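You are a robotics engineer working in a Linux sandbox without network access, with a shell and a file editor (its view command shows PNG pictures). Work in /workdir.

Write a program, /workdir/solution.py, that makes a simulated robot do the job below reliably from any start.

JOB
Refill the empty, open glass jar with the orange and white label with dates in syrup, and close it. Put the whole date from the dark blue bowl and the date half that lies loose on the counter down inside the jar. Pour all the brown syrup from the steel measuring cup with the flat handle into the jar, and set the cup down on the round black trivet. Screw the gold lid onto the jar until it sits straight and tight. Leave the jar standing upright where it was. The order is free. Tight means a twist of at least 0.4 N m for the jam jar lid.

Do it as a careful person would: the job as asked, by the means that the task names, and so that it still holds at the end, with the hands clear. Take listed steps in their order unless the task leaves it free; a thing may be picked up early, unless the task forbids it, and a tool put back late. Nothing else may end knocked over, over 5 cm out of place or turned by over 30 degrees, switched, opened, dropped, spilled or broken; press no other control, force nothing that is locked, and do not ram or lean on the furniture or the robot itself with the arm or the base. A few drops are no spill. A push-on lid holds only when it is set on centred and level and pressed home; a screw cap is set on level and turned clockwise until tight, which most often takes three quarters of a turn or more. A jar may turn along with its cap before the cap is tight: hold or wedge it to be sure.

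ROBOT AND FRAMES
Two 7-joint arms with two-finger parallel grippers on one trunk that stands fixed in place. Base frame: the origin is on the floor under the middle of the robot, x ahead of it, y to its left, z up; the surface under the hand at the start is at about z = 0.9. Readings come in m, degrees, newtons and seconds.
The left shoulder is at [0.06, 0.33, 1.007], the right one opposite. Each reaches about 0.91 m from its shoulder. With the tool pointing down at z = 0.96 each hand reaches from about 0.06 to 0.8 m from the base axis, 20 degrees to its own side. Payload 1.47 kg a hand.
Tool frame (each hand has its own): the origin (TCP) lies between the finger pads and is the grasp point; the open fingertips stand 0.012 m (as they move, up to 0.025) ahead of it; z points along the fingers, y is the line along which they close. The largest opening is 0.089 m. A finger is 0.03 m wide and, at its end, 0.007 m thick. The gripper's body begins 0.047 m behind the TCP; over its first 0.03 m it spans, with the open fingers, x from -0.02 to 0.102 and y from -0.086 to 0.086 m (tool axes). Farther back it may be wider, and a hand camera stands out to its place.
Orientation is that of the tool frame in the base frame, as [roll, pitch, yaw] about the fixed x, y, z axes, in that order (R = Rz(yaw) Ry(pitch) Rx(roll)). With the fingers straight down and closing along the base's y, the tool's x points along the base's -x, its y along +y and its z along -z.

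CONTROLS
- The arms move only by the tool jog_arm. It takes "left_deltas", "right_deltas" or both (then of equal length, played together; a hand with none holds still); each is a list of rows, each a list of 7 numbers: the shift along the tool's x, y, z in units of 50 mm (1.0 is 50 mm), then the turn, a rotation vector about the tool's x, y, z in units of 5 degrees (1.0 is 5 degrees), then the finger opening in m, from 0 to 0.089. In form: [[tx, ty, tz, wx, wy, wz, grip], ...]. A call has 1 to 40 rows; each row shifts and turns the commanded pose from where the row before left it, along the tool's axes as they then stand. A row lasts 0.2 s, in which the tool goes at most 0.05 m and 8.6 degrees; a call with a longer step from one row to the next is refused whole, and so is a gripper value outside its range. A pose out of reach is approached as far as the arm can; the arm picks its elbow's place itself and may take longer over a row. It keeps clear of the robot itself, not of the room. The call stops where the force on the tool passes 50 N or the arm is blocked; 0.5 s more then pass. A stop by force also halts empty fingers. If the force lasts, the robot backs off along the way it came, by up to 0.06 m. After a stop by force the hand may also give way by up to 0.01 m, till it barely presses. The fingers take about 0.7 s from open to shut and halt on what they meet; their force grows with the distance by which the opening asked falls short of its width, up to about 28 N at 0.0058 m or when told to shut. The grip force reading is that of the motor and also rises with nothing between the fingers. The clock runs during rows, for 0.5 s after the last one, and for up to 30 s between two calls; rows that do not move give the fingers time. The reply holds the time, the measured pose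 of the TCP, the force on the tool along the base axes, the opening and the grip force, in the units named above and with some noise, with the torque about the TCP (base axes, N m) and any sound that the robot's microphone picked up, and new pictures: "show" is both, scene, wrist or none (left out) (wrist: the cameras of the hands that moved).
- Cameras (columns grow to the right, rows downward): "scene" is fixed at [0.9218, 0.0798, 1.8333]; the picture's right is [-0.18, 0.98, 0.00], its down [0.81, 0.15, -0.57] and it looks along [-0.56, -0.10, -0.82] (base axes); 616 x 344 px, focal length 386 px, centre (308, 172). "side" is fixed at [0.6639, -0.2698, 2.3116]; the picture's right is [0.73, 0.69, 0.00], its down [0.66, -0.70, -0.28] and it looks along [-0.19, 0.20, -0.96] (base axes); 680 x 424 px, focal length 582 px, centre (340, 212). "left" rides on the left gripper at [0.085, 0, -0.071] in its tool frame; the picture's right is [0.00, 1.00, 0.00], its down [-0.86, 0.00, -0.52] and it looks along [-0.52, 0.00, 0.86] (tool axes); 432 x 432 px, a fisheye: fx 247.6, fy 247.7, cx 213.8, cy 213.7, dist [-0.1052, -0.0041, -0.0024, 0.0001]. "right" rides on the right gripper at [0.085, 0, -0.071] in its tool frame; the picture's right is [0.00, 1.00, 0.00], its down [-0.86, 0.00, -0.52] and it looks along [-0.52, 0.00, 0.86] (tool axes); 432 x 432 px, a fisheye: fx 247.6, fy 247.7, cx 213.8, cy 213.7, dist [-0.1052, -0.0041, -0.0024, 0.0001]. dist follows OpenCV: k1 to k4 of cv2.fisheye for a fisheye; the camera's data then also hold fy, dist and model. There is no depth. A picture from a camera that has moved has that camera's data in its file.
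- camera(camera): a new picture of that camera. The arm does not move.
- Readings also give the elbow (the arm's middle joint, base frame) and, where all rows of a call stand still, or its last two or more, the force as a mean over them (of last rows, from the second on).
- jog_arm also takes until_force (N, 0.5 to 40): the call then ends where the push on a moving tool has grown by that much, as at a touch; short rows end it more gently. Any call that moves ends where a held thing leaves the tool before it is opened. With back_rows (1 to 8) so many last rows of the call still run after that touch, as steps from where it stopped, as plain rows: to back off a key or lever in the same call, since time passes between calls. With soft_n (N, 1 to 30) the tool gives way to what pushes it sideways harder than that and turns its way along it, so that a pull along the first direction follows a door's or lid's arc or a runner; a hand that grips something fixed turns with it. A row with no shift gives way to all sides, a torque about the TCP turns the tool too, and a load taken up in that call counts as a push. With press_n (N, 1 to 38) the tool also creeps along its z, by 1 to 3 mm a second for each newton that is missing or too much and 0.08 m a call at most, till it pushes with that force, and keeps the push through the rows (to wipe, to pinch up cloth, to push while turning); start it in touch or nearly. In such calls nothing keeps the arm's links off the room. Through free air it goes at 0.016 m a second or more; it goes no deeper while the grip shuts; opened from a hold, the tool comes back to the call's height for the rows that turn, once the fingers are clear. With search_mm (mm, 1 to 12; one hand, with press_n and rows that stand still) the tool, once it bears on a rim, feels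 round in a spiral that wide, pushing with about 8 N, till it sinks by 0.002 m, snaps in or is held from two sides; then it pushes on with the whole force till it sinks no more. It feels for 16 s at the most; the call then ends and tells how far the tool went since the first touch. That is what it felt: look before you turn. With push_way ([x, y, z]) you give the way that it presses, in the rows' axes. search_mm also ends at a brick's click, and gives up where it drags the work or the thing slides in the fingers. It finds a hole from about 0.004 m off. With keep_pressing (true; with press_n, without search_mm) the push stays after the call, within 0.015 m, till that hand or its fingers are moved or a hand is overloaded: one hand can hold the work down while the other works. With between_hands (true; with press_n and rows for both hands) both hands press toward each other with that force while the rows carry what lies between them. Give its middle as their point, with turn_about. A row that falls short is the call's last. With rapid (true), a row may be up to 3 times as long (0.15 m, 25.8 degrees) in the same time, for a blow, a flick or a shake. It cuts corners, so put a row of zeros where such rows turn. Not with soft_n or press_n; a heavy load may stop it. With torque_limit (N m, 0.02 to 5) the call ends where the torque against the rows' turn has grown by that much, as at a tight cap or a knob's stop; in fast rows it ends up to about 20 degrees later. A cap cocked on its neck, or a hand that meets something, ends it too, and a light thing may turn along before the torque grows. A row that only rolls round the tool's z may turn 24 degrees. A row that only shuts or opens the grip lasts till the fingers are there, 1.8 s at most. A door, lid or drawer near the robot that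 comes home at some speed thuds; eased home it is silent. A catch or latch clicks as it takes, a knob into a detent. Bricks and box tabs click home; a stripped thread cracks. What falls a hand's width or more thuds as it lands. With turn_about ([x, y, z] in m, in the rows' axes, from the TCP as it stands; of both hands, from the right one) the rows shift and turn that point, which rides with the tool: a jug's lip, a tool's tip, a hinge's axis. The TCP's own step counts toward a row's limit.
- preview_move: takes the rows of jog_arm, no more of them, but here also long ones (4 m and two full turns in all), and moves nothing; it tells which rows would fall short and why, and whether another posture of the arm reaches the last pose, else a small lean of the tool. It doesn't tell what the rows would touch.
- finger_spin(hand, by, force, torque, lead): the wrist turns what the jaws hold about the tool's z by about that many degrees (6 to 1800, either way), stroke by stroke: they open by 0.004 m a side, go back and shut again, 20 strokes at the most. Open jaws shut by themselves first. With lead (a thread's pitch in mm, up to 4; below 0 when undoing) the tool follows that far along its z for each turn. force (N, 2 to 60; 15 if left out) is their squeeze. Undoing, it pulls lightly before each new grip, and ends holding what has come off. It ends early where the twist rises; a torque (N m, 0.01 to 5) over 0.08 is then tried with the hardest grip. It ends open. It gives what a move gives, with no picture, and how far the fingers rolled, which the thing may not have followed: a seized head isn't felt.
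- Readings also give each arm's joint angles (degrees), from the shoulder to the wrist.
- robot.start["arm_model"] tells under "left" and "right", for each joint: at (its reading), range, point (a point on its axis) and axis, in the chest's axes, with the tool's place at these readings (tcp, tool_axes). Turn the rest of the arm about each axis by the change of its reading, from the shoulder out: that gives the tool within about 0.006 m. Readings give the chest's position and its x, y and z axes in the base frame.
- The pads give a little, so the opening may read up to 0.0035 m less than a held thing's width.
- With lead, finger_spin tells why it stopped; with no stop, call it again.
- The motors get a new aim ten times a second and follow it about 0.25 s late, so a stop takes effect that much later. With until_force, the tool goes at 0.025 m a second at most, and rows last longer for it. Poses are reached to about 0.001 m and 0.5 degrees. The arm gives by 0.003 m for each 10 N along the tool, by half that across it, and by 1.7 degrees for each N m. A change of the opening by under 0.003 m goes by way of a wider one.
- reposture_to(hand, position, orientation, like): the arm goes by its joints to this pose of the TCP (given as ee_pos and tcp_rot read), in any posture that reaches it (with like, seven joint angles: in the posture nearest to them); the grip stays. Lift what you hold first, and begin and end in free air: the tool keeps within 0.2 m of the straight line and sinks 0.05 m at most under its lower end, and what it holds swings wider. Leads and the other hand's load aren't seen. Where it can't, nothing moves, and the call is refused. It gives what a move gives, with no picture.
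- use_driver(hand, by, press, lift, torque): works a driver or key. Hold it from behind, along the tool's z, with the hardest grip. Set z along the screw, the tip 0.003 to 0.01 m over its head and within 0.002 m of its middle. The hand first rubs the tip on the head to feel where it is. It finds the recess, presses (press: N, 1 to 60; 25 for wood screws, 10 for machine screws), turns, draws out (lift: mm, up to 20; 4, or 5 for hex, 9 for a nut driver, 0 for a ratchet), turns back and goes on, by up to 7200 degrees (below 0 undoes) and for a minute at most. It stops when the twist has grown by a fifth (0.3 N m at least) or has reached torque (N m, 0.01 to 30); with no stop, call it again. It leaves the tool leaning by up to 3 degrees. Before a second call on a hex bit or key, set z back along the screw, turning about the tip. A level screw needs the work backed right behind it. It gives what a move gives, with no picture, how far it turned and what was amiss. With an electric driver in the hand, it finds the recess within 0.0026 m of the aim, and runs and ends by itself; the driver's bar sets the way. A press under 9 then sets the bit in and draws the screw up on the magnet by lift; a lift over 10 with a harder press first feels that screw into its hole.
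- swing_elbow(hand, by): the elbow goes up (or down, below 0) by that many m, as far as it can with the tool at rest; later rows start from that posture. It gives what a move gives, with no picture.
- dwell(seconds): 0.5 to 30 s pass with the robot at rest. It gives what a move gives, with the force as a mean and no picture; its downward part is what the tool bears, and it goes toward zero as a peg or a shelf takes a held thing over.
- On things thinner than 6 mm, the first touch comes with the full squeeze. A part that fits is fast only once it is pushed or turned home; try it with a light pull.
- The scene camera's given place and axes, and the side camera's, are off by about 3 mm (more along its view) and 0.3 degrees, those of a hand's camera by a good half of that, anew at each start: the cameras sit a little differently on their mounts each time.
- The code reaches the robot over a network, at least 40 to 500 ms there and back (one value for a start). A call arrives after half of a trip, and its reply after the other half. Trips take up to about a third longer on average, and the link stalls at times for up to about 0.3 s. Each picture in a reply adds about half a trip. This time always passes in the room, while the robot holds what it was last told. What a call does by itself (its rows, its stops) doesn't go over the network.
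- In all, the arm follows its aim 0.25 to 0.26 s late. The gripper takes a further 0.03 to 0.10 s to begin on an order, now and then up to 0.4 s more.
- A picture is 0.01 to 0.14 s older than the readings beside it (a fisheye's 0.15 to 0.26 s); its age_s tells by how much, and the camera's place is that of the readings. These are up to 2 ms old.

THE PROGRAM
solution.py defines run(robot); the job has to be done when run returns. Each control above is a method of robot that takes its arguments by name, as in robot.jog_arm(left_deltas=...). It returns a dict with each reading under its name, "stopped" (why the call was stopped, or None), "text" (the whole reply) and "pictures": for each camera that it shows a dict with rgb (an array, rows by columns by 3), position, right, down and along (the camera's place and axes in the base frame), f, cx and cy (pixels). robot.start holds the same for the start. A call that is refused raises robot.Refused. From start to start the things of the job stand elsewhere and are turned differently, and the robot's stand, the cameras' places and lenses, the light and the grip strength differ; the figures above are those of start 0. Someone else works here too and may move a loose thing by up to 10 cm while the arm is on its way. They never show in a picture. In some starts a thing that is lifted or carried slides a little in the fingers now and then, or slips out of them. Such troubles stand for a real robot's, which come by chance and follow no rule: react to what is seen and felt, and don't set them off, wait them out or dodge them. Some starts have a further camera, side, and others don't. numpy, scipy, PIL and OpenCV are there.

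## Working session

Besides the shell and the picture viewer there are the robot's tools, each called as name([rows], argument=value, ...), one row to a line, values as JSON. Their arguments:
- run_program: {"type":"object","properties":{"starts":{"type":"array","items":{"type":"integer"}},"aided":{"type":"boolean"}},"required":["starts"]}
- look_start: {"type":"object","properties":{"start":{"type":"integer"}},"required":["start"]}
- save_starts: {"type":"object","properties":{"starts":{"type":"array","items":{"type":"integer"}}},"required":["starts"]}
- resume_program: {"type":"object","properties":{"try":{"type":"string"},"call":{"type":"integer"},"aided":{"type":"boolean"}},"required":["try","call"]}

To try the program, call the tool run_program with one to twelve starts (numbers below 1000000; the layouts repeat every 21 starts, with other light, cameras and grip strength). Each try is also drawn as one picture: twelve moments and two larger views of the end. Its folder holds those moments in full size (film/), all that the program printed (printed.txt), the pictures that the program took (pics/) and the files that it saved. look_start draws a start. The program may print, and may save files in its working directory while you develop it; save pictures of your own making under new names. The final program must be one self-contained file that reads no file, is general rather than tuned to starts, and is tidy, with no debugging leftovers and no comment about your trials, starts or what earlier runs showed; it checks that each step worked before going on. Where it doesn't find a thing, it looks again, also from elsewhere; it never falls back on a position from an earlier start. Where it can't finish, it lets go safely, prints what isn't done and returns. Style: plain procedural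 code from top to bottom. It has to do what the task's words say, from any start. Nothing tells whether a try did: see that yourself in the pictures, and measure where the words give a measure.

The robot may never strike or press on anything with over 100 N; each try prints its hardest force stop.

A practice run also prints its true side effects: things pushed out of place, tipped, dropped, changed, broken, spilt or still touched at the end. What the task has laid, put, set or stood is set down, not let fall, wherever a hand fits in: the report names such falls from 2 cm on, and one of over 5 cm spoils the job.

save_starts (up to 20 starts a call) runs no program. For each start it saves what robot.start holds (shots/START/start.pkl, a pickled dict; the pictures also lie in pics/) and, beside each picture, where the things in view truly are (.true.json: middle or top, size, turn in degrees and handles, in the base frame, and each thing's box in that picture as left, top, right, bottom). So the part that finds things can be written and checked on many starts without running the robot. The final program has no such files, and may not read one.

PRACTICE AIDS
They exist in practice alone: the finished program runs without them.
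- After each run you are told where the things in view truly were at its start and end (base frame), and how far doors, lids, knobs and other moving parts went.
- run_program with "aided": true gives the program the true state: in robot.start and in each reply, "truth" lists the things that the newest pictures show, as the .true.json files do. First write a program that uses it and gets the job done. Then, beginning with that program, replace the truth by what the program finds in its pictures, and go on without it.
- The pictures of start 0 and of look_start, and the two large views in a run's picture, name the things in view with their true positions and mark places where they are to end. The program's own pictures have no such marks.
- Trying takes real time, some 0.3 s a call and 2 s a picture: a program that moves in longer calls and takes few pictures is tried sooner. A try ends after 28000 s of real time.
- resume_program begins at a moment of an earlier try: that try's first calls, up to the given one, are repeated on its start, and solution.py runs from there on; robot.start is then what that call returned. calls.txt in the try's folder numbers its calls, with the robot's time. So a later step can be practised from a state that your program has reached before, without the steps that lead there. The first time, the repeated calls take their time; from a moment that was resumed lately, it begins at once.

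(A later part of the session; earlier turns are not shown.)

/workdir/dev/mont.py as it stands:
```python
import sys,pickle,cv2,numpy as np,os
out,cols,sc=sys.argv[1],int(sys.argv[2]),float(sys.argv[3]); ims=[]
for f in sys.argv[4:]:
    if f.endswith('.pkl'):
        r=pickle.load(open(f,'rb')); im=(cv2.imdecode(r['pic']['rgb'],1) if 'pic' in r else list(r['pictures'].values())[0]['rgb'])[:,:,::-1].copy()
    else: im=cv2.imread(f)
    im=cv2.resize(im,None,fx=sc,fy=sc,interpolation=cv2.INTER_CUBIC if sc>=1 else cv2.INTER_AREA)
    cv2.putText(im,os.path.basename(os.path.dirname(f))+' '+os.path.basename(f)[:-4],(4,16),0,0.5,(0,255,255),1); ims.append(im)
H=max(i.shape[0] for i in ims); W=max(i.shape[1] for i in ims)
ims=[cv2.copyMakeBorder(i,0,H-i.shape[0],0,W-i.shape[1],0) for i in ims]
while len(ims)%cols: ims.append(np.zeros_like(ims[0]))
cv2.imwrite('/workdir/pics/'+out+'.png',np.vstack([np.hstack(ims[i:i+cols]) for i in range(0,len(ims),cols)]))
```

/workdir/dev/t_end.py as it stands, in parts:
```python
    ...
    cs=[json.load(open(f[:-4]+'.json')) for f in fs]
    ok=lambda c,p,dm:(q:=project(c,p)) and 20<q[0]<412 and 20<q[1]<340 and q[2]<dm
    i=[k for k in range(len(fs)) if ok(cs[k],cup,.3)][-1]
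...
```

View /workdir/pics/end040.png

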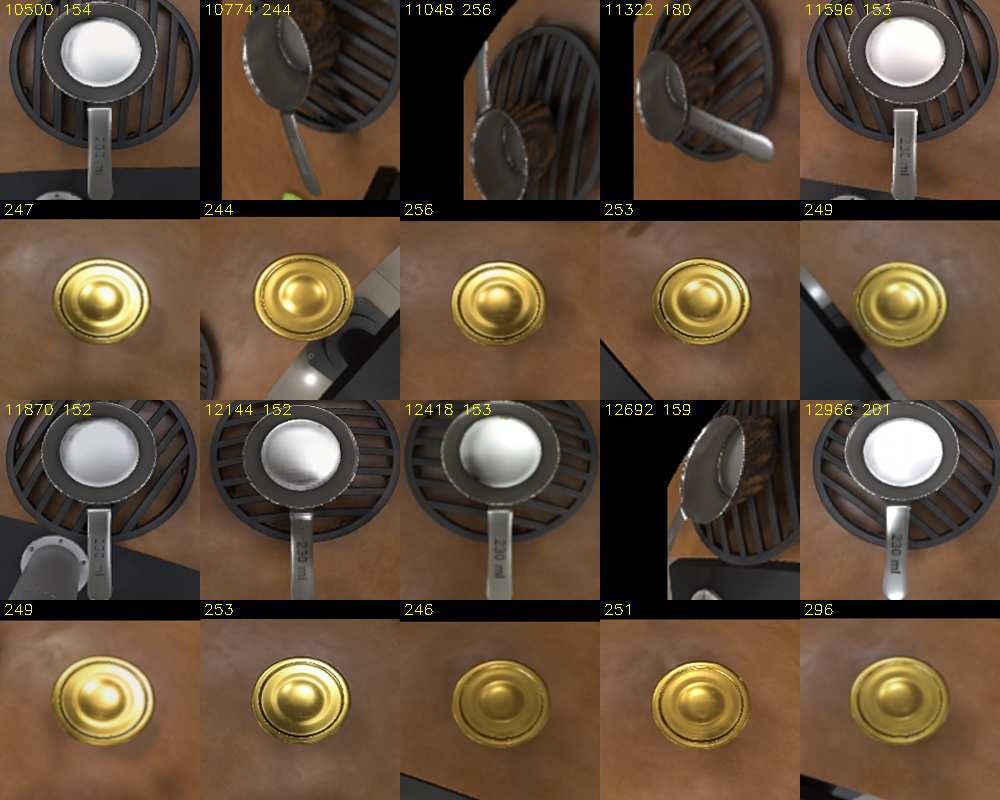

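View /workdir/pics/endfilm040.png

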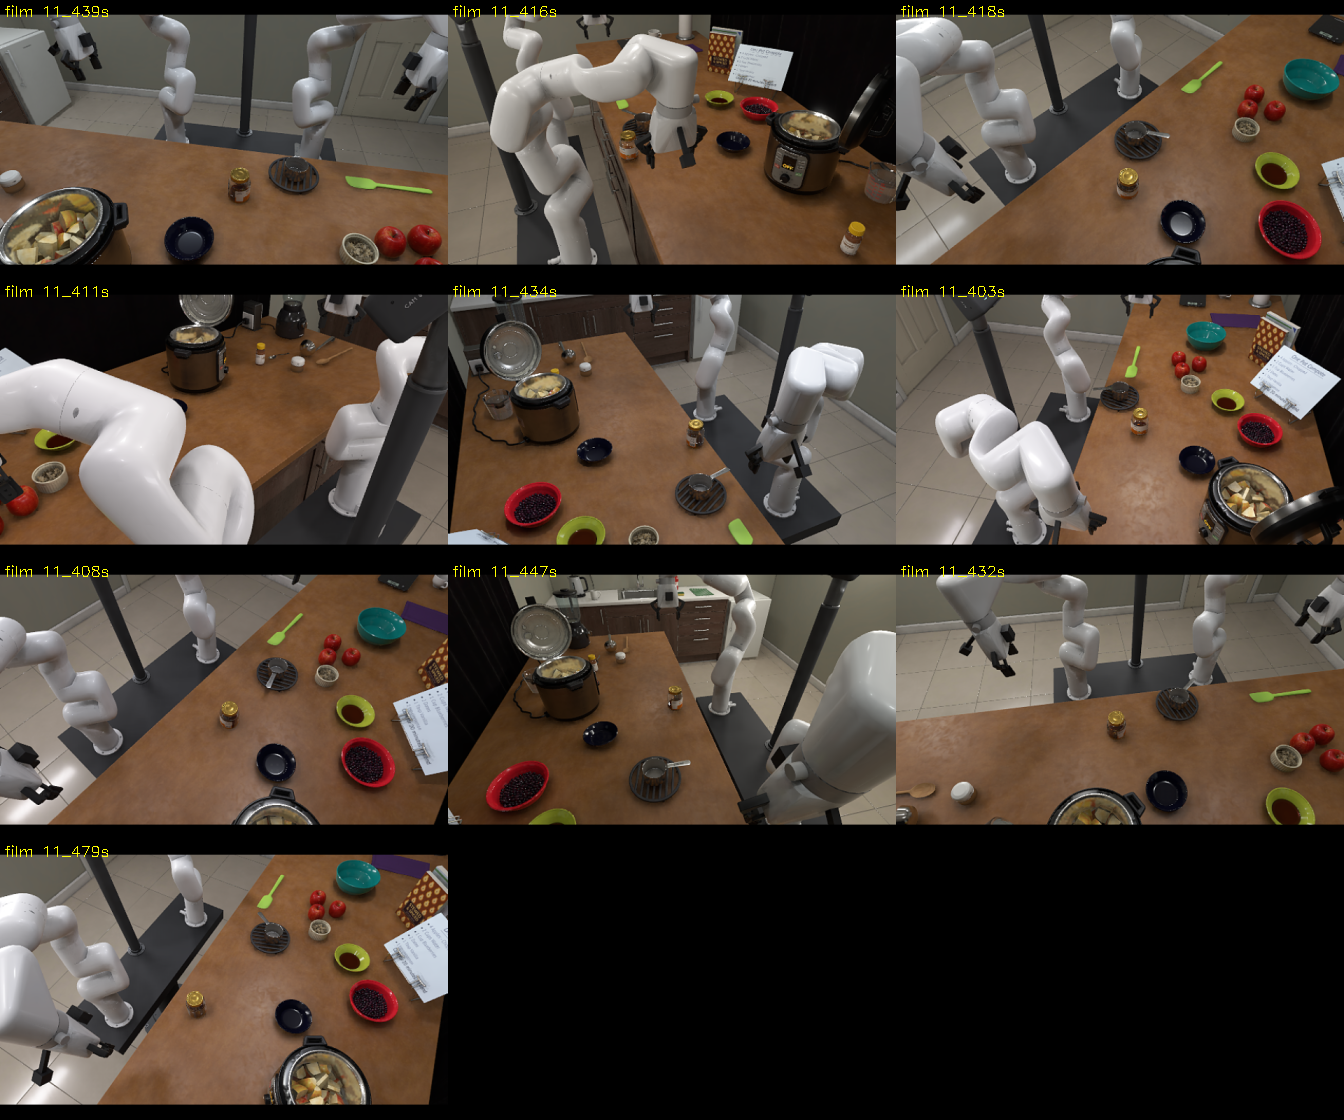

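run_program(starts=[14710,14921,15133,15344,15555,15766,15977,16188,16399,16610])

```text
start 14710: the program ran to its end; ended at 422 s after 226 calls; force stops 0; side effects: none; picture: runs/041_start14710/film.png
truly, at the start (base frame, m): date middle [0.693, -0.008, 0.916], turned -90.0 degrees; orange marmalade jar middle [0.469, -0.033, 0.951], turned -125.0 degrees; date half middle [0.49, 0.078, 0.906], turned -149.0 degrees; measuring cup middle [0.399, -0.356, 0.926], turned 24.0 degrees; trivet middle [0.339, 0.211, 0.909], turned 110.0 degrees; jam jar lid middle [0.34, -0.05, 0.907], turned -90.0 degrees; pressure key middle [0.709, -0.287, 1.053], slid to -0.0 (shut 0.0, open 0.002); steam key middle [0.709, -0.287, 1.032], slid to -0.0 (shut 0.0, open 0.002)
truly, at the end (base frame, m): date middle [0.471, -0.024, 0.914], turned 68.0 degrees; orange marmalade jar middle [0.468, -0.031, 0.951], turned -125.0 degrees; date half middle [0.489, -0.038, 0.916], turned 70.0 degrees; measuring cup middle [0.311, 0.24, 0.944], turned 138.0 degrees; trivet middle [0.339, 0.211, 0.909], turned 110.0 degrees; spatula middle [0.35, 0.609, 0.904], turned -90.0 degrees; apple middle [0.6, 0.54, 0.933], turned -40.0 degrees; apple middle [0.575, 0.635, 0.933], turned 10.0 degrees; dial middle [0.6, -0.67, 0.948], turned to 0.0 degrees (shut 0.0, open 355.0)
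truly, parts that move: pressure key slides from 0 (shut) to 2 (open) mm: -0 at the start, -0 to -0 on the way, -0 at the end; steam key slides from 0 (shut) to 2 (open) mm: -0 at the start, -0 to -0 on the way, -0 at the end; dial turns from 0 (shut) to 355 (open) degrees: 0 at the start, 0 to 0 on the way, 0 at the end; minutes dial turns from 0 (shut) to 270 (open) degrees: 0 at the start, 0 to 0 on the way, 0 at the end; stop key slides from 0 (shut) to 2 (open) mm: -0 at the start, -0 to -0 on the way, -0 at the end; simmer key slides from 0 (shut) to 2 (open) mm: -0 at the start, -0 to -0 on the way, -0 at the end; warm key slides from 0 (shut) to 2 (open) mm: -0 at the start, -0 to -0 on the way, -0 at the end; start key slides from 0 (shut) to 2 (open) mm: -0 at the start, -0 to -0 on the way, -0 at the end
The lid was turned by 251 degrees and bore a twist of 0.68 N m.
The jar is filled and closed.

start 14921: the program ran to its end; ended at 457 s after 211 calls; force stops 0; side effects: none; picture: runs/041_start14921/film.png
truly, at the start (base frame, m): date middle [0.693, -0.008, 0.916], turned -90.0 degrees; orange marmalade jar middle [0.375, 0.1, 0.951], turned 42.0 degrees; date half middle [0.504, 0.027, 0.906], turned 156.0 degrees; measuring cup middle [0.387, -0.356, 0.926], turned -117.0 degrees; trivet middle [0.44, 0.316, 0.909], turned -59.0 degrees; jam jar lid middle [0.34, -0.05, 0.907], turned -90.0 degrees
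truly, at the end (base frame, m): date middle [0.382, 0.116, 0.918], turned 168.0 degrees; orange marmalade jar middle [0.375, 0.099, 0.951], turned 41.0 degrees; date half middle [0.38, 0.094, 0.91], turned 17.0 degrees; measuring cup middle [0.391, 0.332, 0.944], turned 156.0 degrees; trivet middle [0.44, 0.316, 0.909], turned -59.0 degrees; spatula middle [0.35, 0.609, 0.904], turned -90.0 degrees; apple middle [0.6, 0.54, 0.933], turned -40.0 degrees; apple middle [0.575, 0.635, 0.933], turned 10.0 degrees; dial middle [0.6, -0.67, 0.948], turned to 0.0 degrees (shut 0.0, open 355.0)
truly, parts that move: dial turns from 0 (shut) to 355 (open) degrees: 0 at the start, 0 to 0 on the way, 0 at the end; minutes dial turns from 0 (shut) to 270 (open) degrees: 0 at the start, 0 to 0 on the way, 0 at the end; pressure key slides from 0 (shut) to 2 (open) mm: -0 at the start, -0 to -0 on the way, -0 at the end; steam key slides from 0 (shut) to 2 (open) mm: -0 at the start, -0 to -0 on the way, -0 at the end; stop key slides from 0 (shut) to 2 (open) mm: -0 at the start, -0 to -0 on the way, -0 at the end; simmer key slides from 0 (shut) to 2 (open) mm: -0 at the start, -0 to -0 on the way, -0 at the end; warm key slides from 0 (shut) to 2 (open) mm: -0 at the start, -0 to -0 on the way, -0 at the end; start key slides from 0 (shut) to 2 (open) mm: -0 at the start, -0 to -0 on the way, -0 at the end
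The lid was turned by 251 degrees and bore a twist of 0.74 N m.
The jar is filled and closed.

start 15133: the program ran to its end; ended at 459 s after 260 calls; force stops 0; side effects: none; picture: runs/041_start15133/film.png
truly, at the start (base frame, m): date middle [0.693, -0.058, 0.916], turned -90.0 degrees; orange marmalade jar middle [0.466, -0.157, 0.951], turned 54.0 degrees; date half middle [0.459, 0.284, 0.906], turned -134.0 degrees; measuring cup middle [0.427, -0.308, 0.926], turned -39.0 degrees; trivet middle [0.369, 0.133, 0.909], turned -81.0 degrees; jam jar lid middle [0.34, -0.1, 0.907], turned -90.0 degrees
truly, at the end (base frame, m): date middle [0.453, -0.161, 0.915], turned -89.0 degrees; orange marmalade jar middle [0.468, -0.157, 0.951], turned 53.0 degrees; date half middle [0.487, -0.156, 0.909], turned 91.0 degrees; measuring cup middle [0.408, 0.124, 0.944], turned -12.0 degrees; trivet middle [0.369, 0.133, 0.909], turned -81.0 degrees; spatula middle [0.35, 0.559, 0.904], turned -90.0 degrees; apple middle [0.575, 0.585, 0.933], turned 10.0 degrees; apple middle [0.6, 0.49, 0.933], turned -40.0 degrees; jam jar lid middle [0.468, -0.157, 1.0], turned 52.0 degrees
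truly, parts that move: pressure key slides from 0 (shut) to 2 (open) mm: -0 at the start, -0 to -0 on the way, -0 at the end; steam key slides from 0 (shut) to 2 (open) mm: -0 at the start, -0 to -0 on the way, -0 at the end; minutes dial turns from 0 (shut) to 270 (open) degrees: 0 at the start, 0 to 0 on the way, 0 at the end; stop key slides from 0 (shut) to 2 (open) mm: -0 at the start, -0 to -0 on the way, -0 at the end; simmer key slides from 0 (shut) to 2 (open) mm: -0 at the start, -0 to -0 on the way, -0 at the end; warm key slides from 0 (shut) to 2 (open) mm: -0 at the start, -0 to -0 on the way, -0 at the end; start key slides from 0 (shut) to 2 (open) mm: -0 at the start, -0 to -0 on the way, -0 at the end
At 170 s: the cup was stopped or lost on its way.
The lid was turned by 251 degrees and bore a twist of 0.62 N m.
The jar is filled and closed.

start 15344: the program ran to its end; ended at 434 s after 218 calls; force stops 0; side effects: none; picture: runs/041_start15344/film.png
truly, at the start (base frame, m): date middle [0.743, -0.108, 0.916], turned -90.0 degrees; orange marmalade jar middle [0.526, 0.0, 0.951], turned -64.0 degrees; date half middle [0.336, -0.061, 0.906], turned 108.0 degrees; measuring cup middle [0.378, -0.334, 0.926], turned -148.0 degrees; trivet middle [0.516, 0.212, 0.909], turned 172.0 degrees; jam jar lid middle [0.39, -0.15, 0.907], turned -90.0 degrees
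truly, at the end (base frame, m): date middle [0.51, 0.015, 0.915], turned 53.0 degrees; orange marmalade jar middle [0.527, 0.004, 0.951], turned -64.0 degrees; date half middle [0.528, -0.006, 0.91], turned 111.0 degrees; measuring cup middle [0.477, 0.218, 0.944], turned 167.0 degrees; trivet middle [0.516, 0.212, 0.909], turned 172.0 degrees; spatula middle [0.4, 0.509, 0.904], turned -90.0 degrees; apple middle [0.625, 0.535, 0.933], turned 10.0 degrees; apple middle [0.65, 0.44, 0.933], turned -40.0 degrees
truly, parts that move: pressure key slides from 0 (shut) to 2 (open) mm: -0 at the start, -0 to -0 on the way, -0 at the end; steam key slides from 0 (shut) to 2 (open) mm: -0 at the start, -0 to -0 on the way, -0 at the end; stop key slides from 0 (shut) to 2 (open) mm: -0 at the start, -0 to -0 on the way, -0 at the end; simmer key slides from 0 (shut) to 2 (open) mm: -0 at the start, -0 to -0 on the way, -0 at the end; minutes dial turns from 0 (shut) to 270 (open) degrees: 0 at the start, 0 to 0 on the way, 0 at the end; top left drawer unit drawer slides from 0 (shut) to 475 (open) mm: 0 at the start, 0 to 0 on the way, 0 at the end; second left drawer unit drawer slides from 0 (shut) to 475 (open) mm: 0 at the start, 0 to 0 on the way, 0 at the end; pantry cupboard door turns from 0 (shut) to 108 (open) degrees: 0 at the start, 0 to 0 on the way, 0 at the end
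The lid was turned by 251 degrees and bore a twist of 0.63 N m.
The jar is filled and closed.

start 15555: the program ran to its end; ended at 473 s after 252 calls; force stops 0; side effects: none; picture: runs/041_start15555/film.png
truly, at the start (base frame, m): date middle [0.693, -0.108, 0.916], turned -90.0 degrees; orange marmalade jar middle [0.335, 0.011, 0.951], turned -97.0 degrees; date half middle [0.479, 0.025, 0.906], turned -69.0 degrees; measuring cup middle [0.485, -0.462, 0.926], turned -34.0 degrees; trivet middle [0.417, 0.214, 0.909], turned -54.0 degrees; jam jar lid middle [0.34, -0.15, 0.907], turned -90.0 degrees
truly, at the end (base frame, m): date middle [0.322, 0.0, 0.915], turned 128.0 degrees; orange marmalade jar middle [0.336, 0.012, 0.951], turned -98.0 degrees; date half middle [0.345, 0.019, 0.91], turned -139.0 degrees; measuring cup middle [0.46, 0.222, 0.944], turned 6.0 degrees; trivet middle [0.417, 0.214, 0.909], turned -54.0 degrees; spatula middle [0.35, 0.509, 0.904], turned -90.0 degrees; apple middle [0.575, 0.535, 0.933], turned 10.0 degrees; apple middle [0.6, 0.44, 0.933], turned -40.0 degrees; pressure key middle [0.709, -0.387, 1.053], slid to -0.0 (shut 0.0, open 0.002); steam key middle [0.709, -0.387, 1.032], slid to -0.0 (shut 0.0, open 0.002)
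truly, parts that move: minutes dial turns from 0 (shut) to 270 (open) degrees: 0 at the start, 0 to 0 on the way, 0 at the end; pressure key slides from 0 (shut) to 2 (open) mm: -0 at the start, -0 to -0 on the way, -0 at the end; steam key slides from 0 (shut) to 2 (open) mm: -0 at the start, -0 to -0 on the way, -0 at the end; stop key slides from 0 (shut) to 2 (open) mm: -0 at the start, -0 to -0 on the way, -0 at the end; simmer key slides from 0 (shut) to 2 (open) mm: -0 at the start, -0 to -0 on the way, -0 at the end; top left drawer unit drawer slides from 0 (shut) to 475 (open) mm: 0 at the start, 0 to 0 on the way, 0 at the end; dial turns from 0 (shut) to 355 (open) degrees: 0 at the start, 0 to 0 on the way, 0 at the end; warm key slides from 0 (shut) to 2 (open) mm: -0 at the start, -0 to -0 on the way, -0 at the end
At 256 s: the left hand was stopped on its way up.
The lid was turned by 251 degrees and bore a twist of 0.62 N m.
The jar is filled and closed.

start 15766: the program ran to its end; ended at 406 s after 218 calls; force stops 0; side effects: none; picture: runs/041_start15766/film.png
truly, at the start (base frame, m): date middle [0.643, -0.058, 0.916], turned -90.0 degrees; orange marmalade jar middle [0.397, -0.037, 0.951], turned 67.0 degrees; date half middle [0.3, -0.03, 0.906], turned -75.0 degrees; measuring cup middle [0.388, -0.275, 0.926], turned 99.0 degrees; trivet middle [0.314, 0.279, 0.909], turned -152.0 degrees; jam jar lid middle [0.29, -0.1, 0.907], turned -90.0 degrees
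truly, at the end (base frame, m): date middle [0.41, -0.048, 0.915], turned -123.0 degrees; orange marmalade jar middle [0.397, -0.038, 0.951], turned 66.0 degrees; date half middle [0.385, -0.029, 0.91], turned 34.0 degrees; measuring cup middle [0.278, 0.258, 0.944], turned -151.0 degrees; trivet middle [0.314, 0.279, 0.909], turned -152.0 degrees; spatula middle [0.3, 0.559, 0.904], turned -90.0 degrees; apple middle [0.525, 0.585, 0.933], turned 10.0 degrees; apple middle [0.55, 0.49, 0.933], turned -40.0 degrees; pressure key middle [0.659, -0.336, 1.053], slid to -0.0 (shut 0.0, open 0.002); steam key middle [0.659, -0.336, 1.032], slid to -0.0 (shut 0.0, open 0.002); dial middle [0.55, -0.72, 0.948], turned to 0.0 degrees (shut 0.0, open 355.0); simmer key middle [0.701, -0.399, 1.053], slid to -0.0 (shut 0.0, open 0.002); oats dish middle [0.595, 0.4, 0.923], turned -90.0 degrees; apple middle [0.63, 0.56, 0.933], turned -90.0 degrees; stop key middle [0.659, -0.336, 1.004], slid to -0.0 (shut 0.0, open 0.002); warm key middle [0.701, -0.399, 1.032], slid to -0.0 (shut 0.0, open 0.002)
truly, parts that move: dial turns from 0 (shut) to 355 (open) degrees: 0 at the start, 0 to 0 on the way, 0 at the end; minutes dial turns from 0 (shut) to 270 (open) degrees: 0 at the start, 0 to 0 on the way, 0 at the end; pressure key slides from 0 (shut) to 2 (open) mm: -0 at the start, -0 to -0 on the way, -0 at the end; steam key slides from 0 (shut) to 2 (open) mm: -0 at the start, -0 to -0 on the way, -0 at the end; stop key slides from 0 (shut) to 2 (open) mm: -0 at the start, -0 to -0 on the way, -0 at the end; simmer key slides from 0 (shut) to 2 (open) mm: -0 at the start, -0 to -0 on the way, -0 at the end; warm key slides from 0 (shut) to 2 (open) mm: -0 at the start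, -0 to -0 on the way, -0 at the end; top left drawer unit drawer slides from 0 (shut) to 475 (open) mm: 0 at the start, 0 to 0 on the way, 0 at the end
The lid was turned by 251 degrees and bore a twist of 0.62 N m.
The jar is filled and closed.

start 15977: the program ran to its end; ended at 431 s after 214 calls; force stops 0; side effects: none; picture: runs/041_start15977/film.png
truly, at the start (base frame, m): date middle [0.693, -0.058, 0.916], turned -90.0 degrees; orange marmalade jar middle [0.472, -0.101, 0.951], turned -9.0 degrees; date half middle [0.509, 0.203, 0.906], turned 22.0 degrees; measuring cup middle [0.481, -0.319, 0.926], turned -22.0 degrees; trivet middle [0.378, 0.185, 0.909], turned -86.0 degrees; jam jar lid middle [0.34, -0.1, 0.907], turned -90.0 degrees; pressure key middle [0.709, -0.336, 1.053], slid to -0.0 (shut 0.0, open 0.002)
truly, at the end (base frame, m): date middle [0.487, -0.107, 0.919], turned 84.0 degrees; orange marmalade jar middle [0.473, -0.1, 0.951], turned -9.0 degrees; date half middle [0.464, -0.117, 0.91], turned -23.0 degrees; measuring cup middle [0.423, 0.178, 0.944], turned -6.0 degrees; trivet middle [0.378, 0.185, 0.909], turned -86.0 degrees; spatula middle [0.35, 0.559, 0.904], turned -90.0 degrees; apple middle [0.575, 0.585, 0.933], turned 10.0 degrees; apple middle [0.6, 0.49, 0.933], turned -40.0 degrees
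truly, parts that move: pressure key slides from 0 (shut) to 2 (open) mm: -0 at the start, -0 to -0 on the way, -0 at the end; steam key slides from 0 (shut) to 2 (open) mm: -0 at the start, -0 to -0 on the way, -0 at the end; stop key slides from 0 (shut) to 2 (open) mm: -0 at the start, -0 to -0 on the way, -0 at the end; simmer key slides from 0 (shut) to 2 (open) mm: -0 at the start, -0 to -0 on the way, -0 at the end; minutes dial turns from 0 (shut) to 270 (open) degrees: 0 at the start, 0 to 0 on the way, 0 at the end; warm key slides from 0 (shut) to 2 (open) mm: -0 at the start, -0 to -0 on the way, -0 at the end; start key slides from 0 (shut) to 2 (open) mm: -0 at the start, -0 to -0 on the way, -0 at the end
The lid was turned by 251 degrees and bore a twist of 0.65 N m.
The jar is filled and closed.

start 16188: the program ran to its end; ended at 446 s after 220 calls; force stops 0; side effects: none; picture: runs/041_start16188/film.png
truly, at the start (base frame, m): date middle [0.743, -0.108, 0.916], turned -90.0 degrees; orange marmalade jar middle [0.428, -0.267, 0.951], turned -144.0 degrees; date half middle [0.471, -0.054, 0.906], turned -3.0 degrees; measuring cup middle [0.528, -0.394, 0.926], turned -3.0 degrees; trivet middle [0.389, 0.17, 0.909], turned 23.0 degrees; jam jar lid middle [0.39, -0.15, 0.907], turned -90.0 degrees
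truly, at the end (base frame, m): date middle [0.428, -0.262, 0.914], turned 106.0 degrees; orange marmalade jar middle [0.428, -0.266, 0.951], turned -144.0 degrees; date half middle [0.415, -0.276, 0.914], turned -66.0 degrees; measuring cup middle [0.423, 0.193, 0.944], turned 28.0 degrees; trivet middle [0.389, 0.17, 0.909], turned 23.0 degrees; spatula middle [0.4, 0.509, 0.904], turned -90.0 degrees; jam jar lid middle [0.428, -0.266, 1.0], turned 79.0 degrees; apple middle [0.625, 0.535, 0.933], turned 10.0 degrees; apple middle [0.65, 0.44, 0.933], turned -40.0 degrees
truly, parts that move: pressure key slides from 0 (shut) to 2 (open) mm: -0 at the start, -0 to -0 on the way, -0 at the end; minutes dial turns from 0 (shut) to 270 (open) degrees: 0 at the start, 0 to 0 on the way, 0 at the end; steam key slides from 0 (shut) to 2 (open) mm: -0 at the start, -0 to -0 on the way, -0 at the end; stop key slides from 0 (shut) to 2 (open) mm: -0 at the start, -0 to -0 on the way, -0 at the end; simmer key slides from 0 (shut) to 2 (open) mm: -0 at the start, -0 to -0 on the way, -0 at the end; warm key slides from 0 (shut) to 2 (open) mm: -0 at the start, -0 to -0 on the way, -0 at the end; start key slides from 0 (shut) to 2 (open) mm: -0 at the start, -0 to -0 on the way, -0 at the end
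The lid was turned by 251 degrees and bore a twist of 0.64 N m.
The jar is filled and closed.

start 16399: the program ran to its end; ended at 466 s after 222 calls; force stops 0; side effects: none; picture: runs/041_start16399/film.png
truly, at the start (base frame, m): date middle [0.743, -0.058, 0.916], turned -90.0 degrees; orange marmalade jar middle [0.43, -0.003, 0.951], turned -113.0 degrees; date half middle [0.546, 0.153, 0.906], turned 49.0 degrees; measuring cup middle [0.425, -0.311, 0.926], turned 105.0 degrees; trivet middle [0.369, 0.168, 0.909], turned 163.0 degrees; jam jar lid middle [0.39, -0.1, 0.907], turned -90.0 degrees
truly, at the end (base frame, m): date middle [0.421, -0.017, 0.912], turned 138.0 degrees; orange marmalade jar middle [0.432, -0.003, 0.951], turned -114.0 degrees; date half middle [0.446, -0.004, 0.91], turned -172.0 degrees; measuring cup middle [0.348, 0.194, 0.944], turned 134.0 degrees; trivet middle [0.369, 0.168, 0.909], turned 163.0 degrees; spatula middle [0.4, 0.559, 0.904], turned -90.0 degrees; apple middle [0.625, 0.585, 0.933], turned 10.0 degrees; apple middle [0.65, 0.49, 0.933], turned -40.0 degrees
truly, parts that move: minutes dial turns from 0 (shut) to 270 (open) degrees: 0 at the start, 0 to 0 on the way, 0 at the end; pressure key slides from 0 (shut) to 2 (open) mm: -0 at the start, -0 to -0 on the way, -0 at the end; steam key slides from 0 (shut) to 2 (open) mm: -0 at the start, -0 to -0 on the way, -0 at the end; stop key slides from 0 (shut) to 2 (open) mm: -0 at the start, -0 to -0 on the way, -0 at the end; simmer key slides from 0 (shut) to 2 (open) mm: -0 at the start, -0 to -0 on the way, -0 at the end; warm key slides from 0 (shut) to 2 (open) mm: -0 at the start, -0 to -0 on the way, -0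 at the end; dial turns from 0 (shut) to 355 (open) degrees: 0 at the start, 0 to 0 on the way, 0 at the end
The lid was turned by 251 degrees and bore a twist of 0.65 N m.
The jar is filled and closed.

start 16610: the program ran to its end; ended at 400 s after 220 calls; force stops 0; side effects: none; picture: runs/041_start16610/film.png
truly, at the start (base frame, m): date middle [0.743, -0.108, 0.916], turned -90.0 degrees; orange marmalade jar middle [0.49, -0.01, 0.951], turned -73.0 degrees; date half middle [0.393, 0.069, 0.906], turned -26.0 degrees; measuring cup middle [0.486, -0.368, 0.926], turned 178.0 degrees; trivet middle [0.39, 0.219, 0.909], turned -110.0 degrees; jam jar lid middle [0.39, -0.15, 0.907], turned -90.0 degrees
truly, at the end (base frame, m): date middle [0.51, -0.015, 0.915], turned -107.0 degrees; orange marmalade jar middle [0.49, -0.01, 0.951], turned -73.0 degrees; date half middle [0.491, 0.002, 0.91], turned -91.0 degrees; measuring cup middle [0.353, 0.203, 0.944], turned -157.0 degrees; trivet middle [0.39, 0.219, 0.909], turned -110.0 degrees; spatula middle [0.4, 0.509, 0.904], turned -90.0 degrees; apple middle [0.625, 0.535, 0.933], turned 10.0 degrees; apple middle [0.65, 0.44, 0.933], turned -40.0 degrees
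truly, parts that move: minutes dial turns from 0 (shut) to 270 (open) degrees: 0 at the start, 0 to 0 on the way, 0 at the end; pressure key slides from 0 (shut) to 2 (open) mm: -0 at the start, -0 to -0 on the way, -0 at the end; steam key slides from 0 (shut) to 2 (open) mm: -0 at the start, -0 to -0 on the way, -0 at the end; stop key slides from 0 (shut) to 2 (open) mm: -0 at the start, -0 to -0 on the way, -0 at the end; simmer key slides from 0 (shut) to 2 (open) mm: -0 at the start, -0 to -0 on the way, -0 at the end; top left drawer unit drawer slides from 0 (shut) to 475 (open) mm: 0 at the start, 0 to 0 on the way, 0 at the end; second left drawer unit drawer slides from 0 (shut) to 475 (open) mm: 0 at the start, 0 to 0 on the way, 0 at the end; pantry cupboard door turns from 0 (shut) to 108 (open) degrees: 0 at the start, 0 to 0 on the way, 0 at the end
The lid was turned by 252 degrees and bore a twist of 0.61 N m.
The jar is filled and closed.
```

```bash
cd /workdir; grep -n "on its way up" -B14 -A6 solution.py; awk '$2>205 && $2<310' runs/041_start15555/calls.txt | tr '\n' ';'; ls runs/041_start15555/pics | grep png | tr '\n' ' '; ls runs/041_start15555/film
python3 dev/t_end.py end041 041 14710:.311,.24:.468,-.031 14921:.391,.332:.375,.099 15133:.408,.124:.468,-.157 15344:.477,.218:.527,.004 15555:.46,.222:.336,.012 15766:.278,.258:.397,-.038 15977:.423,.178:.473,-.1 16188:.423,.193:.428,-.266 16399:.348,.194:.432,-.003 16610:.353,.203:.49,-.01
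```

```text
295-    return not glide(hand, [(at_height(place, z), axes)], step=step, until_force=force)
296-
297-
298-def set_grip(hand, gap):
299-    state["grip"][hand] = float(np.clip(gap, 0, WIDE_OPEN))
300-    jog(hand, still_rows(hand, 3))
301-
302-
303-def rise(hand, z=TRAVEL):
304-    """Straight up to height z, slowly at first."""
305-    place, axes = state["aim"][hand]
306-    if place[2] < z - 0.005:
307-        first = [(at_height(place, min(z, place[2] + height)), axes) for height in (0.004, 0.014, HOVER)]
308-        if not glide(hand, first + [lifted(hand, place, axes, z)], step=0.025, turn=4, rest=0):
309:            raise RuntimeError(f"the {hand} hand was stopped on its way up")
310-
311-
312-def swing(hand, joints):
313-    """Go to a posture by the joints; tells whether the arm found a way."""
314-    tcp, tool, _, _ = arm_chain(hand, joints[None])
315-    try:
111 209.0 s dwell;112 214.8 s jog_arm;113 214.9 s camera;114 218.8 s jog_arm;115 218.9 s camera;116 221.2 s jog_arm;117 224.4 s jog_arm;118 225.8 s jog_arm;119 227.7 s jog_arm;120 231.2 s reposture_to;121 235.9 s reposture_to;122 236.9 s jog_arm;123 237.0 s camera;124 241.1 s reposture_to;125 242.1 s jog_arm;126 242.2 s camera;127 243.7 s reposture_to;128 245.8 s jog_arm;129 245.9 s camera;130 249.0 s jog_arm;131 250.9 s jog_arm;132 252.3 s jog_arm;133 255.5 s jog_arm;134 256.9 s jog_arm;135 258.1 s jog_arm;136 259.5 s jog_arm;137 261.3 s jog_arm;138 264.1 s reposture_to;139 265.9 s reposture_to;140 266.6 s jog_arm;141 266.8 s camera;142 268.8 s reposture_to;143 269.6 s jog_arm;144 269.7 s camera;145 271.4 s reposture_to;146 272.2 s jog_arm;147 272.3 s camera;148 274.6 s reposture_to;149 276.3 s reposture_to;150 277.1 s jog_arm;151 277.2 s camera;152 278.8 s reposture_to;153 279.7 s jog_arm;154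 279.8 s camera;155 281.5 s reposture_to;156 282.3 s jog_arm;157 282.4 s camera;158 290.4 s reposture_to;159 293.3 s reposture_to;160 294.3 s jog_arm;161 294.4 s camera;162 295.9 s reposture_to;163 297.8 s jog_arm;164 299.0 s jog_arm;165 299.1 s camera;166 302.3 s jog_arm;167 304.1 s jog_arm;168 306.0 s jog_arm;169 308.2 s jog_arm;000_left.png 000_right.png 000_scene.png 000_side.png 005_left.png 008_left.png 012_left.png 017_right.png 020_right.png 024_right.png 028_right.png 032_right.png 037_left.png 041_left.png 045_left.png 048_left.png 062_left.png 065_left.png 076_left.png 081_right.png 084_right.png 098_right.png 100_right.png 111_right.png 114_right.png 118_right.png 122_right.png 131_right.png 139_right.png 141_right.png 151_left.png 154_left.png 157_left.png 171_left.png 174_left.png 177_left.png 181_right.png 185_right.png 188_right.png 193_left.png 197_left.png 205_left.png 207_left.png 217_left.png 227_right.png 231_left.png 236_left.png 285_right.png 00_0s.png
01_25s.png
02_52s.png
03_76s.png
04_99s.png
05_131s.png
06_155s.png
07_209s.png
08_264s.png
09_328s.png
10_391s.png
11_473s.png
```

View /workdir/runs/041_start15555/film.png

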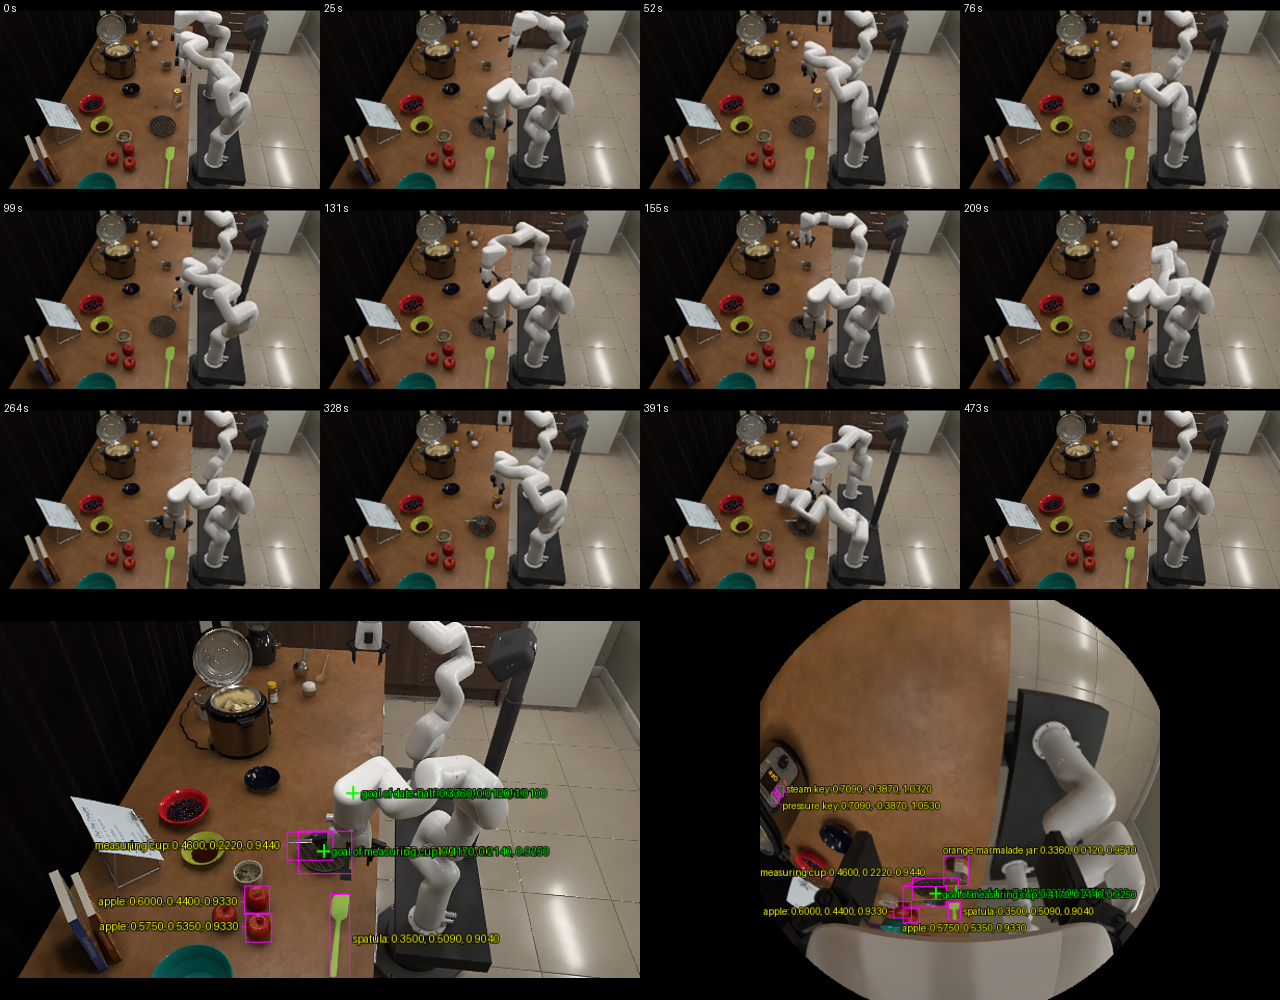

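```bash
cd /workdir && ls runs/041_start15133/pics | grep png | tr '\n' ' '; echo; awk '$2>150 && $2<232' runs/041_start15133/calls.txt | tr '\n' ';'; echo
for f in runs/041_start15555/pics/{157,197}_left.json runs/040_start12966/pics/{128,181}_right.json runs/041_start15133/pics/1{2,7,8}?_right.json; do echo $f $(cut -c1-110 $f); done
```

```text
000_left.png 000_right.png 000_scene.png 000_side.png 005_left.png 008_left.png 012_left.png 017_right.png 020_right.png 024_right.png 028_right.png 032_right.png 037_left.png 041_left.png 045_left.png 049_left.png 064_left.png 066_left.png 078_left.png 083_right.png 087_right.png 102_right.png 104_right.png 115_right.png 118_right.png 122_right.png 126_right.png 142_left.png 145_left.png 148_left.png 153_right.png 156_right.png 159_right.png 163_right.png 166_right.png 171_right.png 179_right.png 187_right.png 190_right.png 199_left.png 203_right.png 207_right.png 215_right.png 217_right.png 228_right.png 237_right.png 241_left.png 245_left.png 294_right.png 
98 152.0 s reposture_to;99 152.9 s jog_arm;100 153.0 s camera;101 156.8 s reposture_to;102 158.6 s jog_arm;103 159.8 s jog_arm;104 159.8 s camera;105 162.9 s jog_arm;106 164.7 s jog_arm;107 166.0 s jog_arm;108 167.4 s jog_arm;109 170.2 s jog_arm;110 172.1 s jog_arm;111 173.2 s jog_arm;112 174.6 s jog_arm;113 176.3 s jog_arm;114 180.8 s reposture_to;115 182.4 s reposture_to;116 183.2 s jog_arm;117 183.2 s camera;118 185.2 s reposture_to;119 186.0 s jog_arm;120 186.1 s camera;121 187.5 s reposture_to;122 188.3 s jog_arm;123 188.3 s camera;124 190.6 s reposture_to;125 192.2 s reposture_to;126 193.0 s jog_arm;127 193.0 s camera;128 195.3 s reposture_to;129 196.8 s jog_arm;130 196.9 s camera;131 198.6 s reposture_to;132 199.4 s jog_arm;133 199.4 s camera;134 208.2 s reposture_to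;135 209.2 s jog_arm;136 209.2 s camera;137 213.0 s reposture_to;138 214.0 s jog_arm;139 214.0 s camera;140 217.7 s reposture_to;141 219.5 s jog_arm;142 220.6 s jog_arm;143 220.7 s camera;144 223.8 s jog_arm;145 225.7 s jog_arm;146 227.0 s jog_arm;147 228.4 s jog_arm;148 231.7 s jog_arm;
runs/041_start15555/pics/157_left.json {"position": [0.3825, -0.2232, 1.0279], "right": [-0.864, -0.5036, -0.0009], "down": [-0.4316, 0.7395, 0.5166]
runs/041_start15555/pics/197_left.json {"position": [0.4029, -0.2119, 1.028], "right": [-0.8426, -0.5385, -0.0015], "down": [-0.4617, 0.7209, 0.5169]
runs/040_start12966/pics/128_right.json {"position": [0.461, -0.3692, 1.093], "right": [-0.8475, 0.5308, -0.0014], "down": [0.5296, 0.8454, -0.0693],
runs/040_start12966/pics/181_right.json {"position": [0.3887, -0.151, 1.1848], "right": [-0.9412, -0.3378, -0.0014], "down": [-0.3369, 0.9389, -0.0697
runs/041_start15133/pics/122_right.json {"position": [0.397, -0.2816, 1.1457], "right": [0.616, 0.7878, 0.0011], "down": [0.6728, -0.5269, 0.5193], "a
runs/041_start15133/pics/126_right.json {"position": [0.3505, -0.247, 1.0806], "right": [0.6187, 0.7857, -0.0025], "down": [0.7706, -0.6062, 0.1971],
runs/041_start15133/pics/171_right.json {"position": [0.3744, -0.1889, 1.0808], "right": [0.8989, 0.4383, 0.0001], "down": [0.4298, -0.8816, 0.1947],
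runs/041_start15133/pics/179_right.json {"position": [0.4773, -0.1811, 1.1735], "right": [0.8988, 0.4383, -0.001], "down": [0.4302, -0.8815, 0.1947],
runs/041_start15133/pics/187_right.json {"position": [0.4635, -0.1517, 1.1728], "right": [0.8974, 0.4411, 0.0004], "down": [0.4331, -0.8814, 0.1889],
```

View /workdir/pics/end041.png

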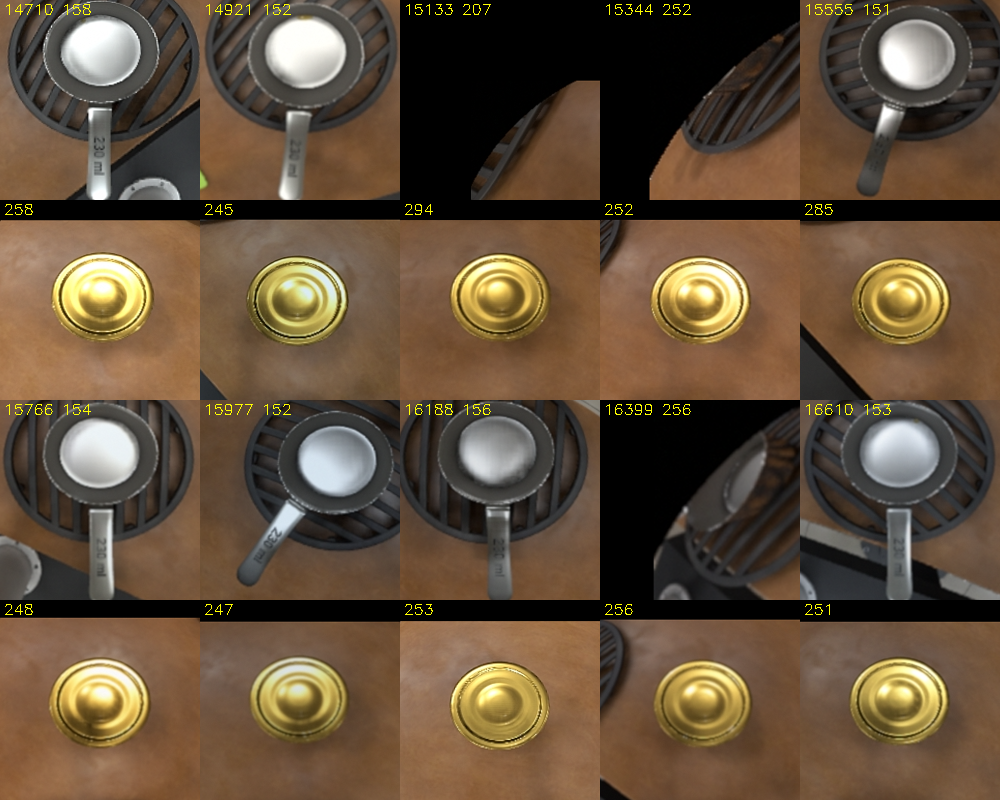

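```bash
cd /workdir && sed -i 's/20<q\[0\]<412 and 20<q\[1\]<340/np.hypot(q[0]-214,q[1]-214)<150/' dev/t_end.py && python3 dev/t_end.py a 041 15133:.408,.124:.468,-.157 15344:.477,.218:.527,.004 16399:.348,.194:.432,-.003 15133:.408,.124:.468,-.157 15344:.477,.218:.527,.004 16399:.348,.194:.432,-.003 && python3 dev/t_end.py b 040 10774:.411,.18:.327,-.019 11048:.404,.052:.492,-.142 11322:.426,.24:.352,.066 12692:.307,.118:.428,-.187 10774:.411,.18:.327,-.019 11048:.404,.052:.492,-.142 11322:.426,.24:.352,.066 12692:.307,.118:.428,-.187
python3 dev/mont.py c 3 1.08 runs/041_start15555/pics/157_left.png runs/041_start15133/pics/126_right.png runs/040_start12966/pics/128_right.png runs/041_start15555/pics/197_left.png runs/041_start15133/pics/171_right.png runs/040_start12966/pics/173_right.png
python3 -c "
import cv2,numpy as np
a,b,c=[cv2.imread(f'pics/{n}.png') for n in 'abc']
t=np.hstack([a[:200],b[:200]]); c=cv2.resize(c,(t.shape[1],c.shape[0]))
cv2.imwrite('pics/checks041.png',np.vstack([t,c]))"; cmp solution.py dev/final_039.py && cmp solution.py runs/041_start16610/solution.py && echo same
```

```text
same
```

View /workdir/pics/checks041.png

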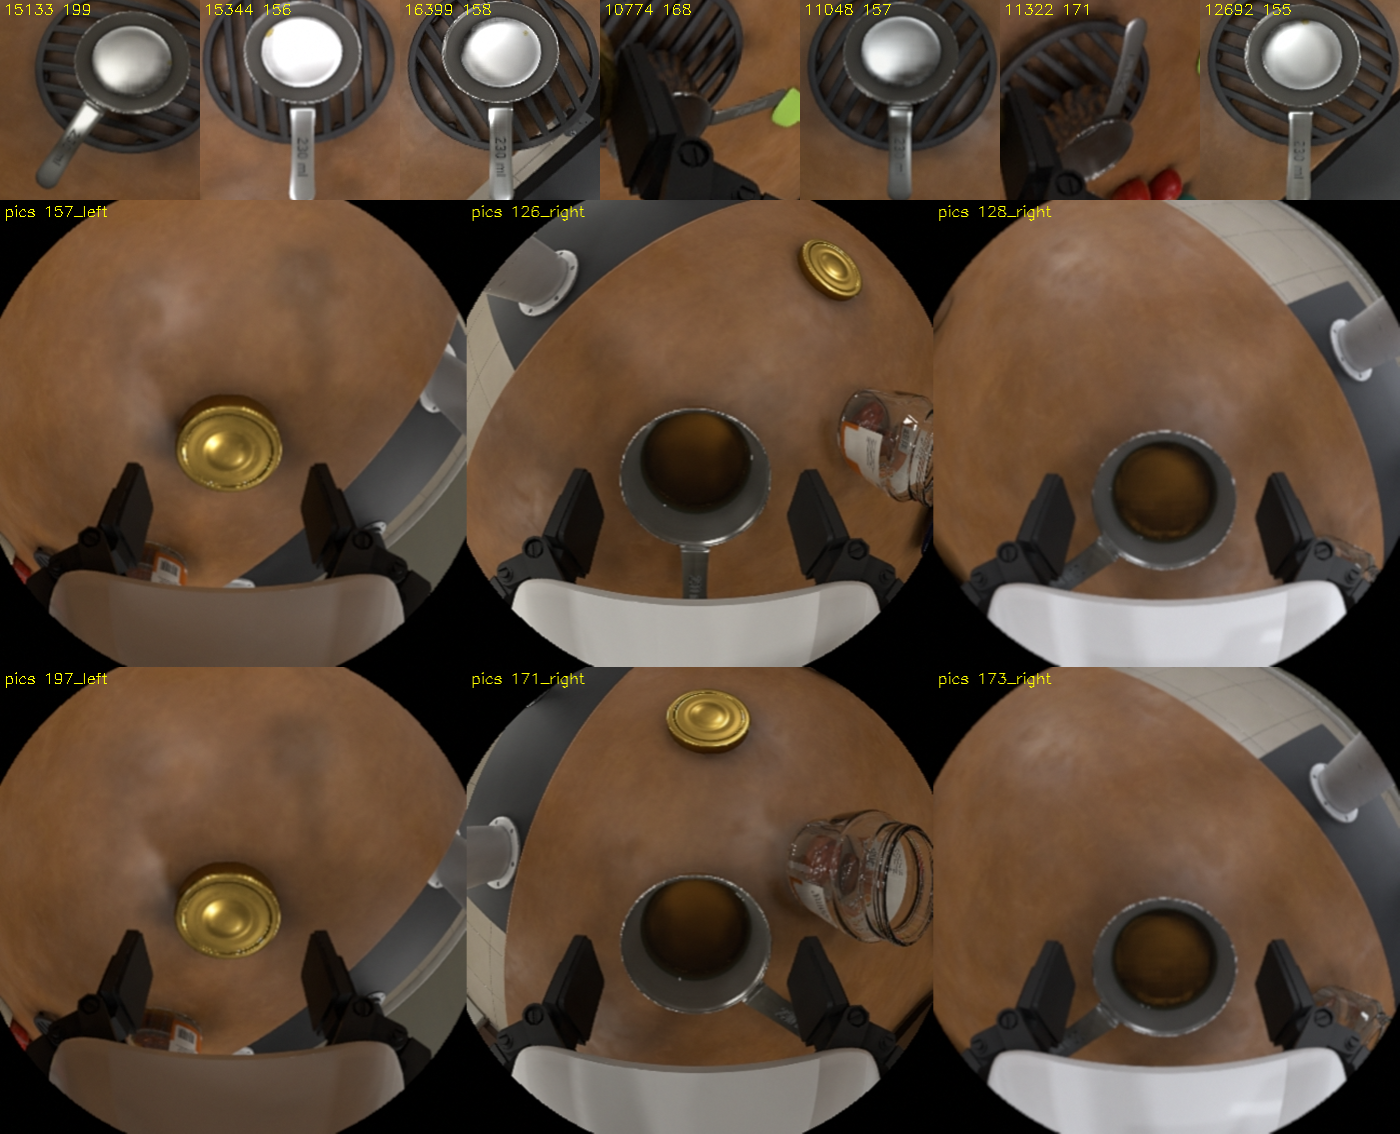

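```bash
cd /workdir && grep -nE "open\(|pickle|imwrite|imread|truth|np\.(load|save)|debug|TODO|trial" solution.py; grep -nE "^(import|from) " solution.py; grep -n "print(" solution.py; python3 -m py_compile solution.py && echo compiles
```

```text
2:from functools import partial
3:from itertools import product
5:import cv2
6:import numpy as np
7:from scipy import ndimage
8:from scipy.optimize import minimize
9:from scipy.spatial import KDTree
10:from scipy.spatial.transform import Rotation
1204:    print(f"The lid was turned by {turned_by:.0f} degrees and bore a twist of {highest:.2f} N m.")
1219:            print(f"While letting go: {trouble}.")
1231:            print(f"At {state['reply']['time_s']:.0f} s: {trouble}.")
1250:            print("Not done: " + ", ".join(words for words, _, _ in steps[number:]) + ".")
1252:    print("The jar is filled and closed.")
compiles
```

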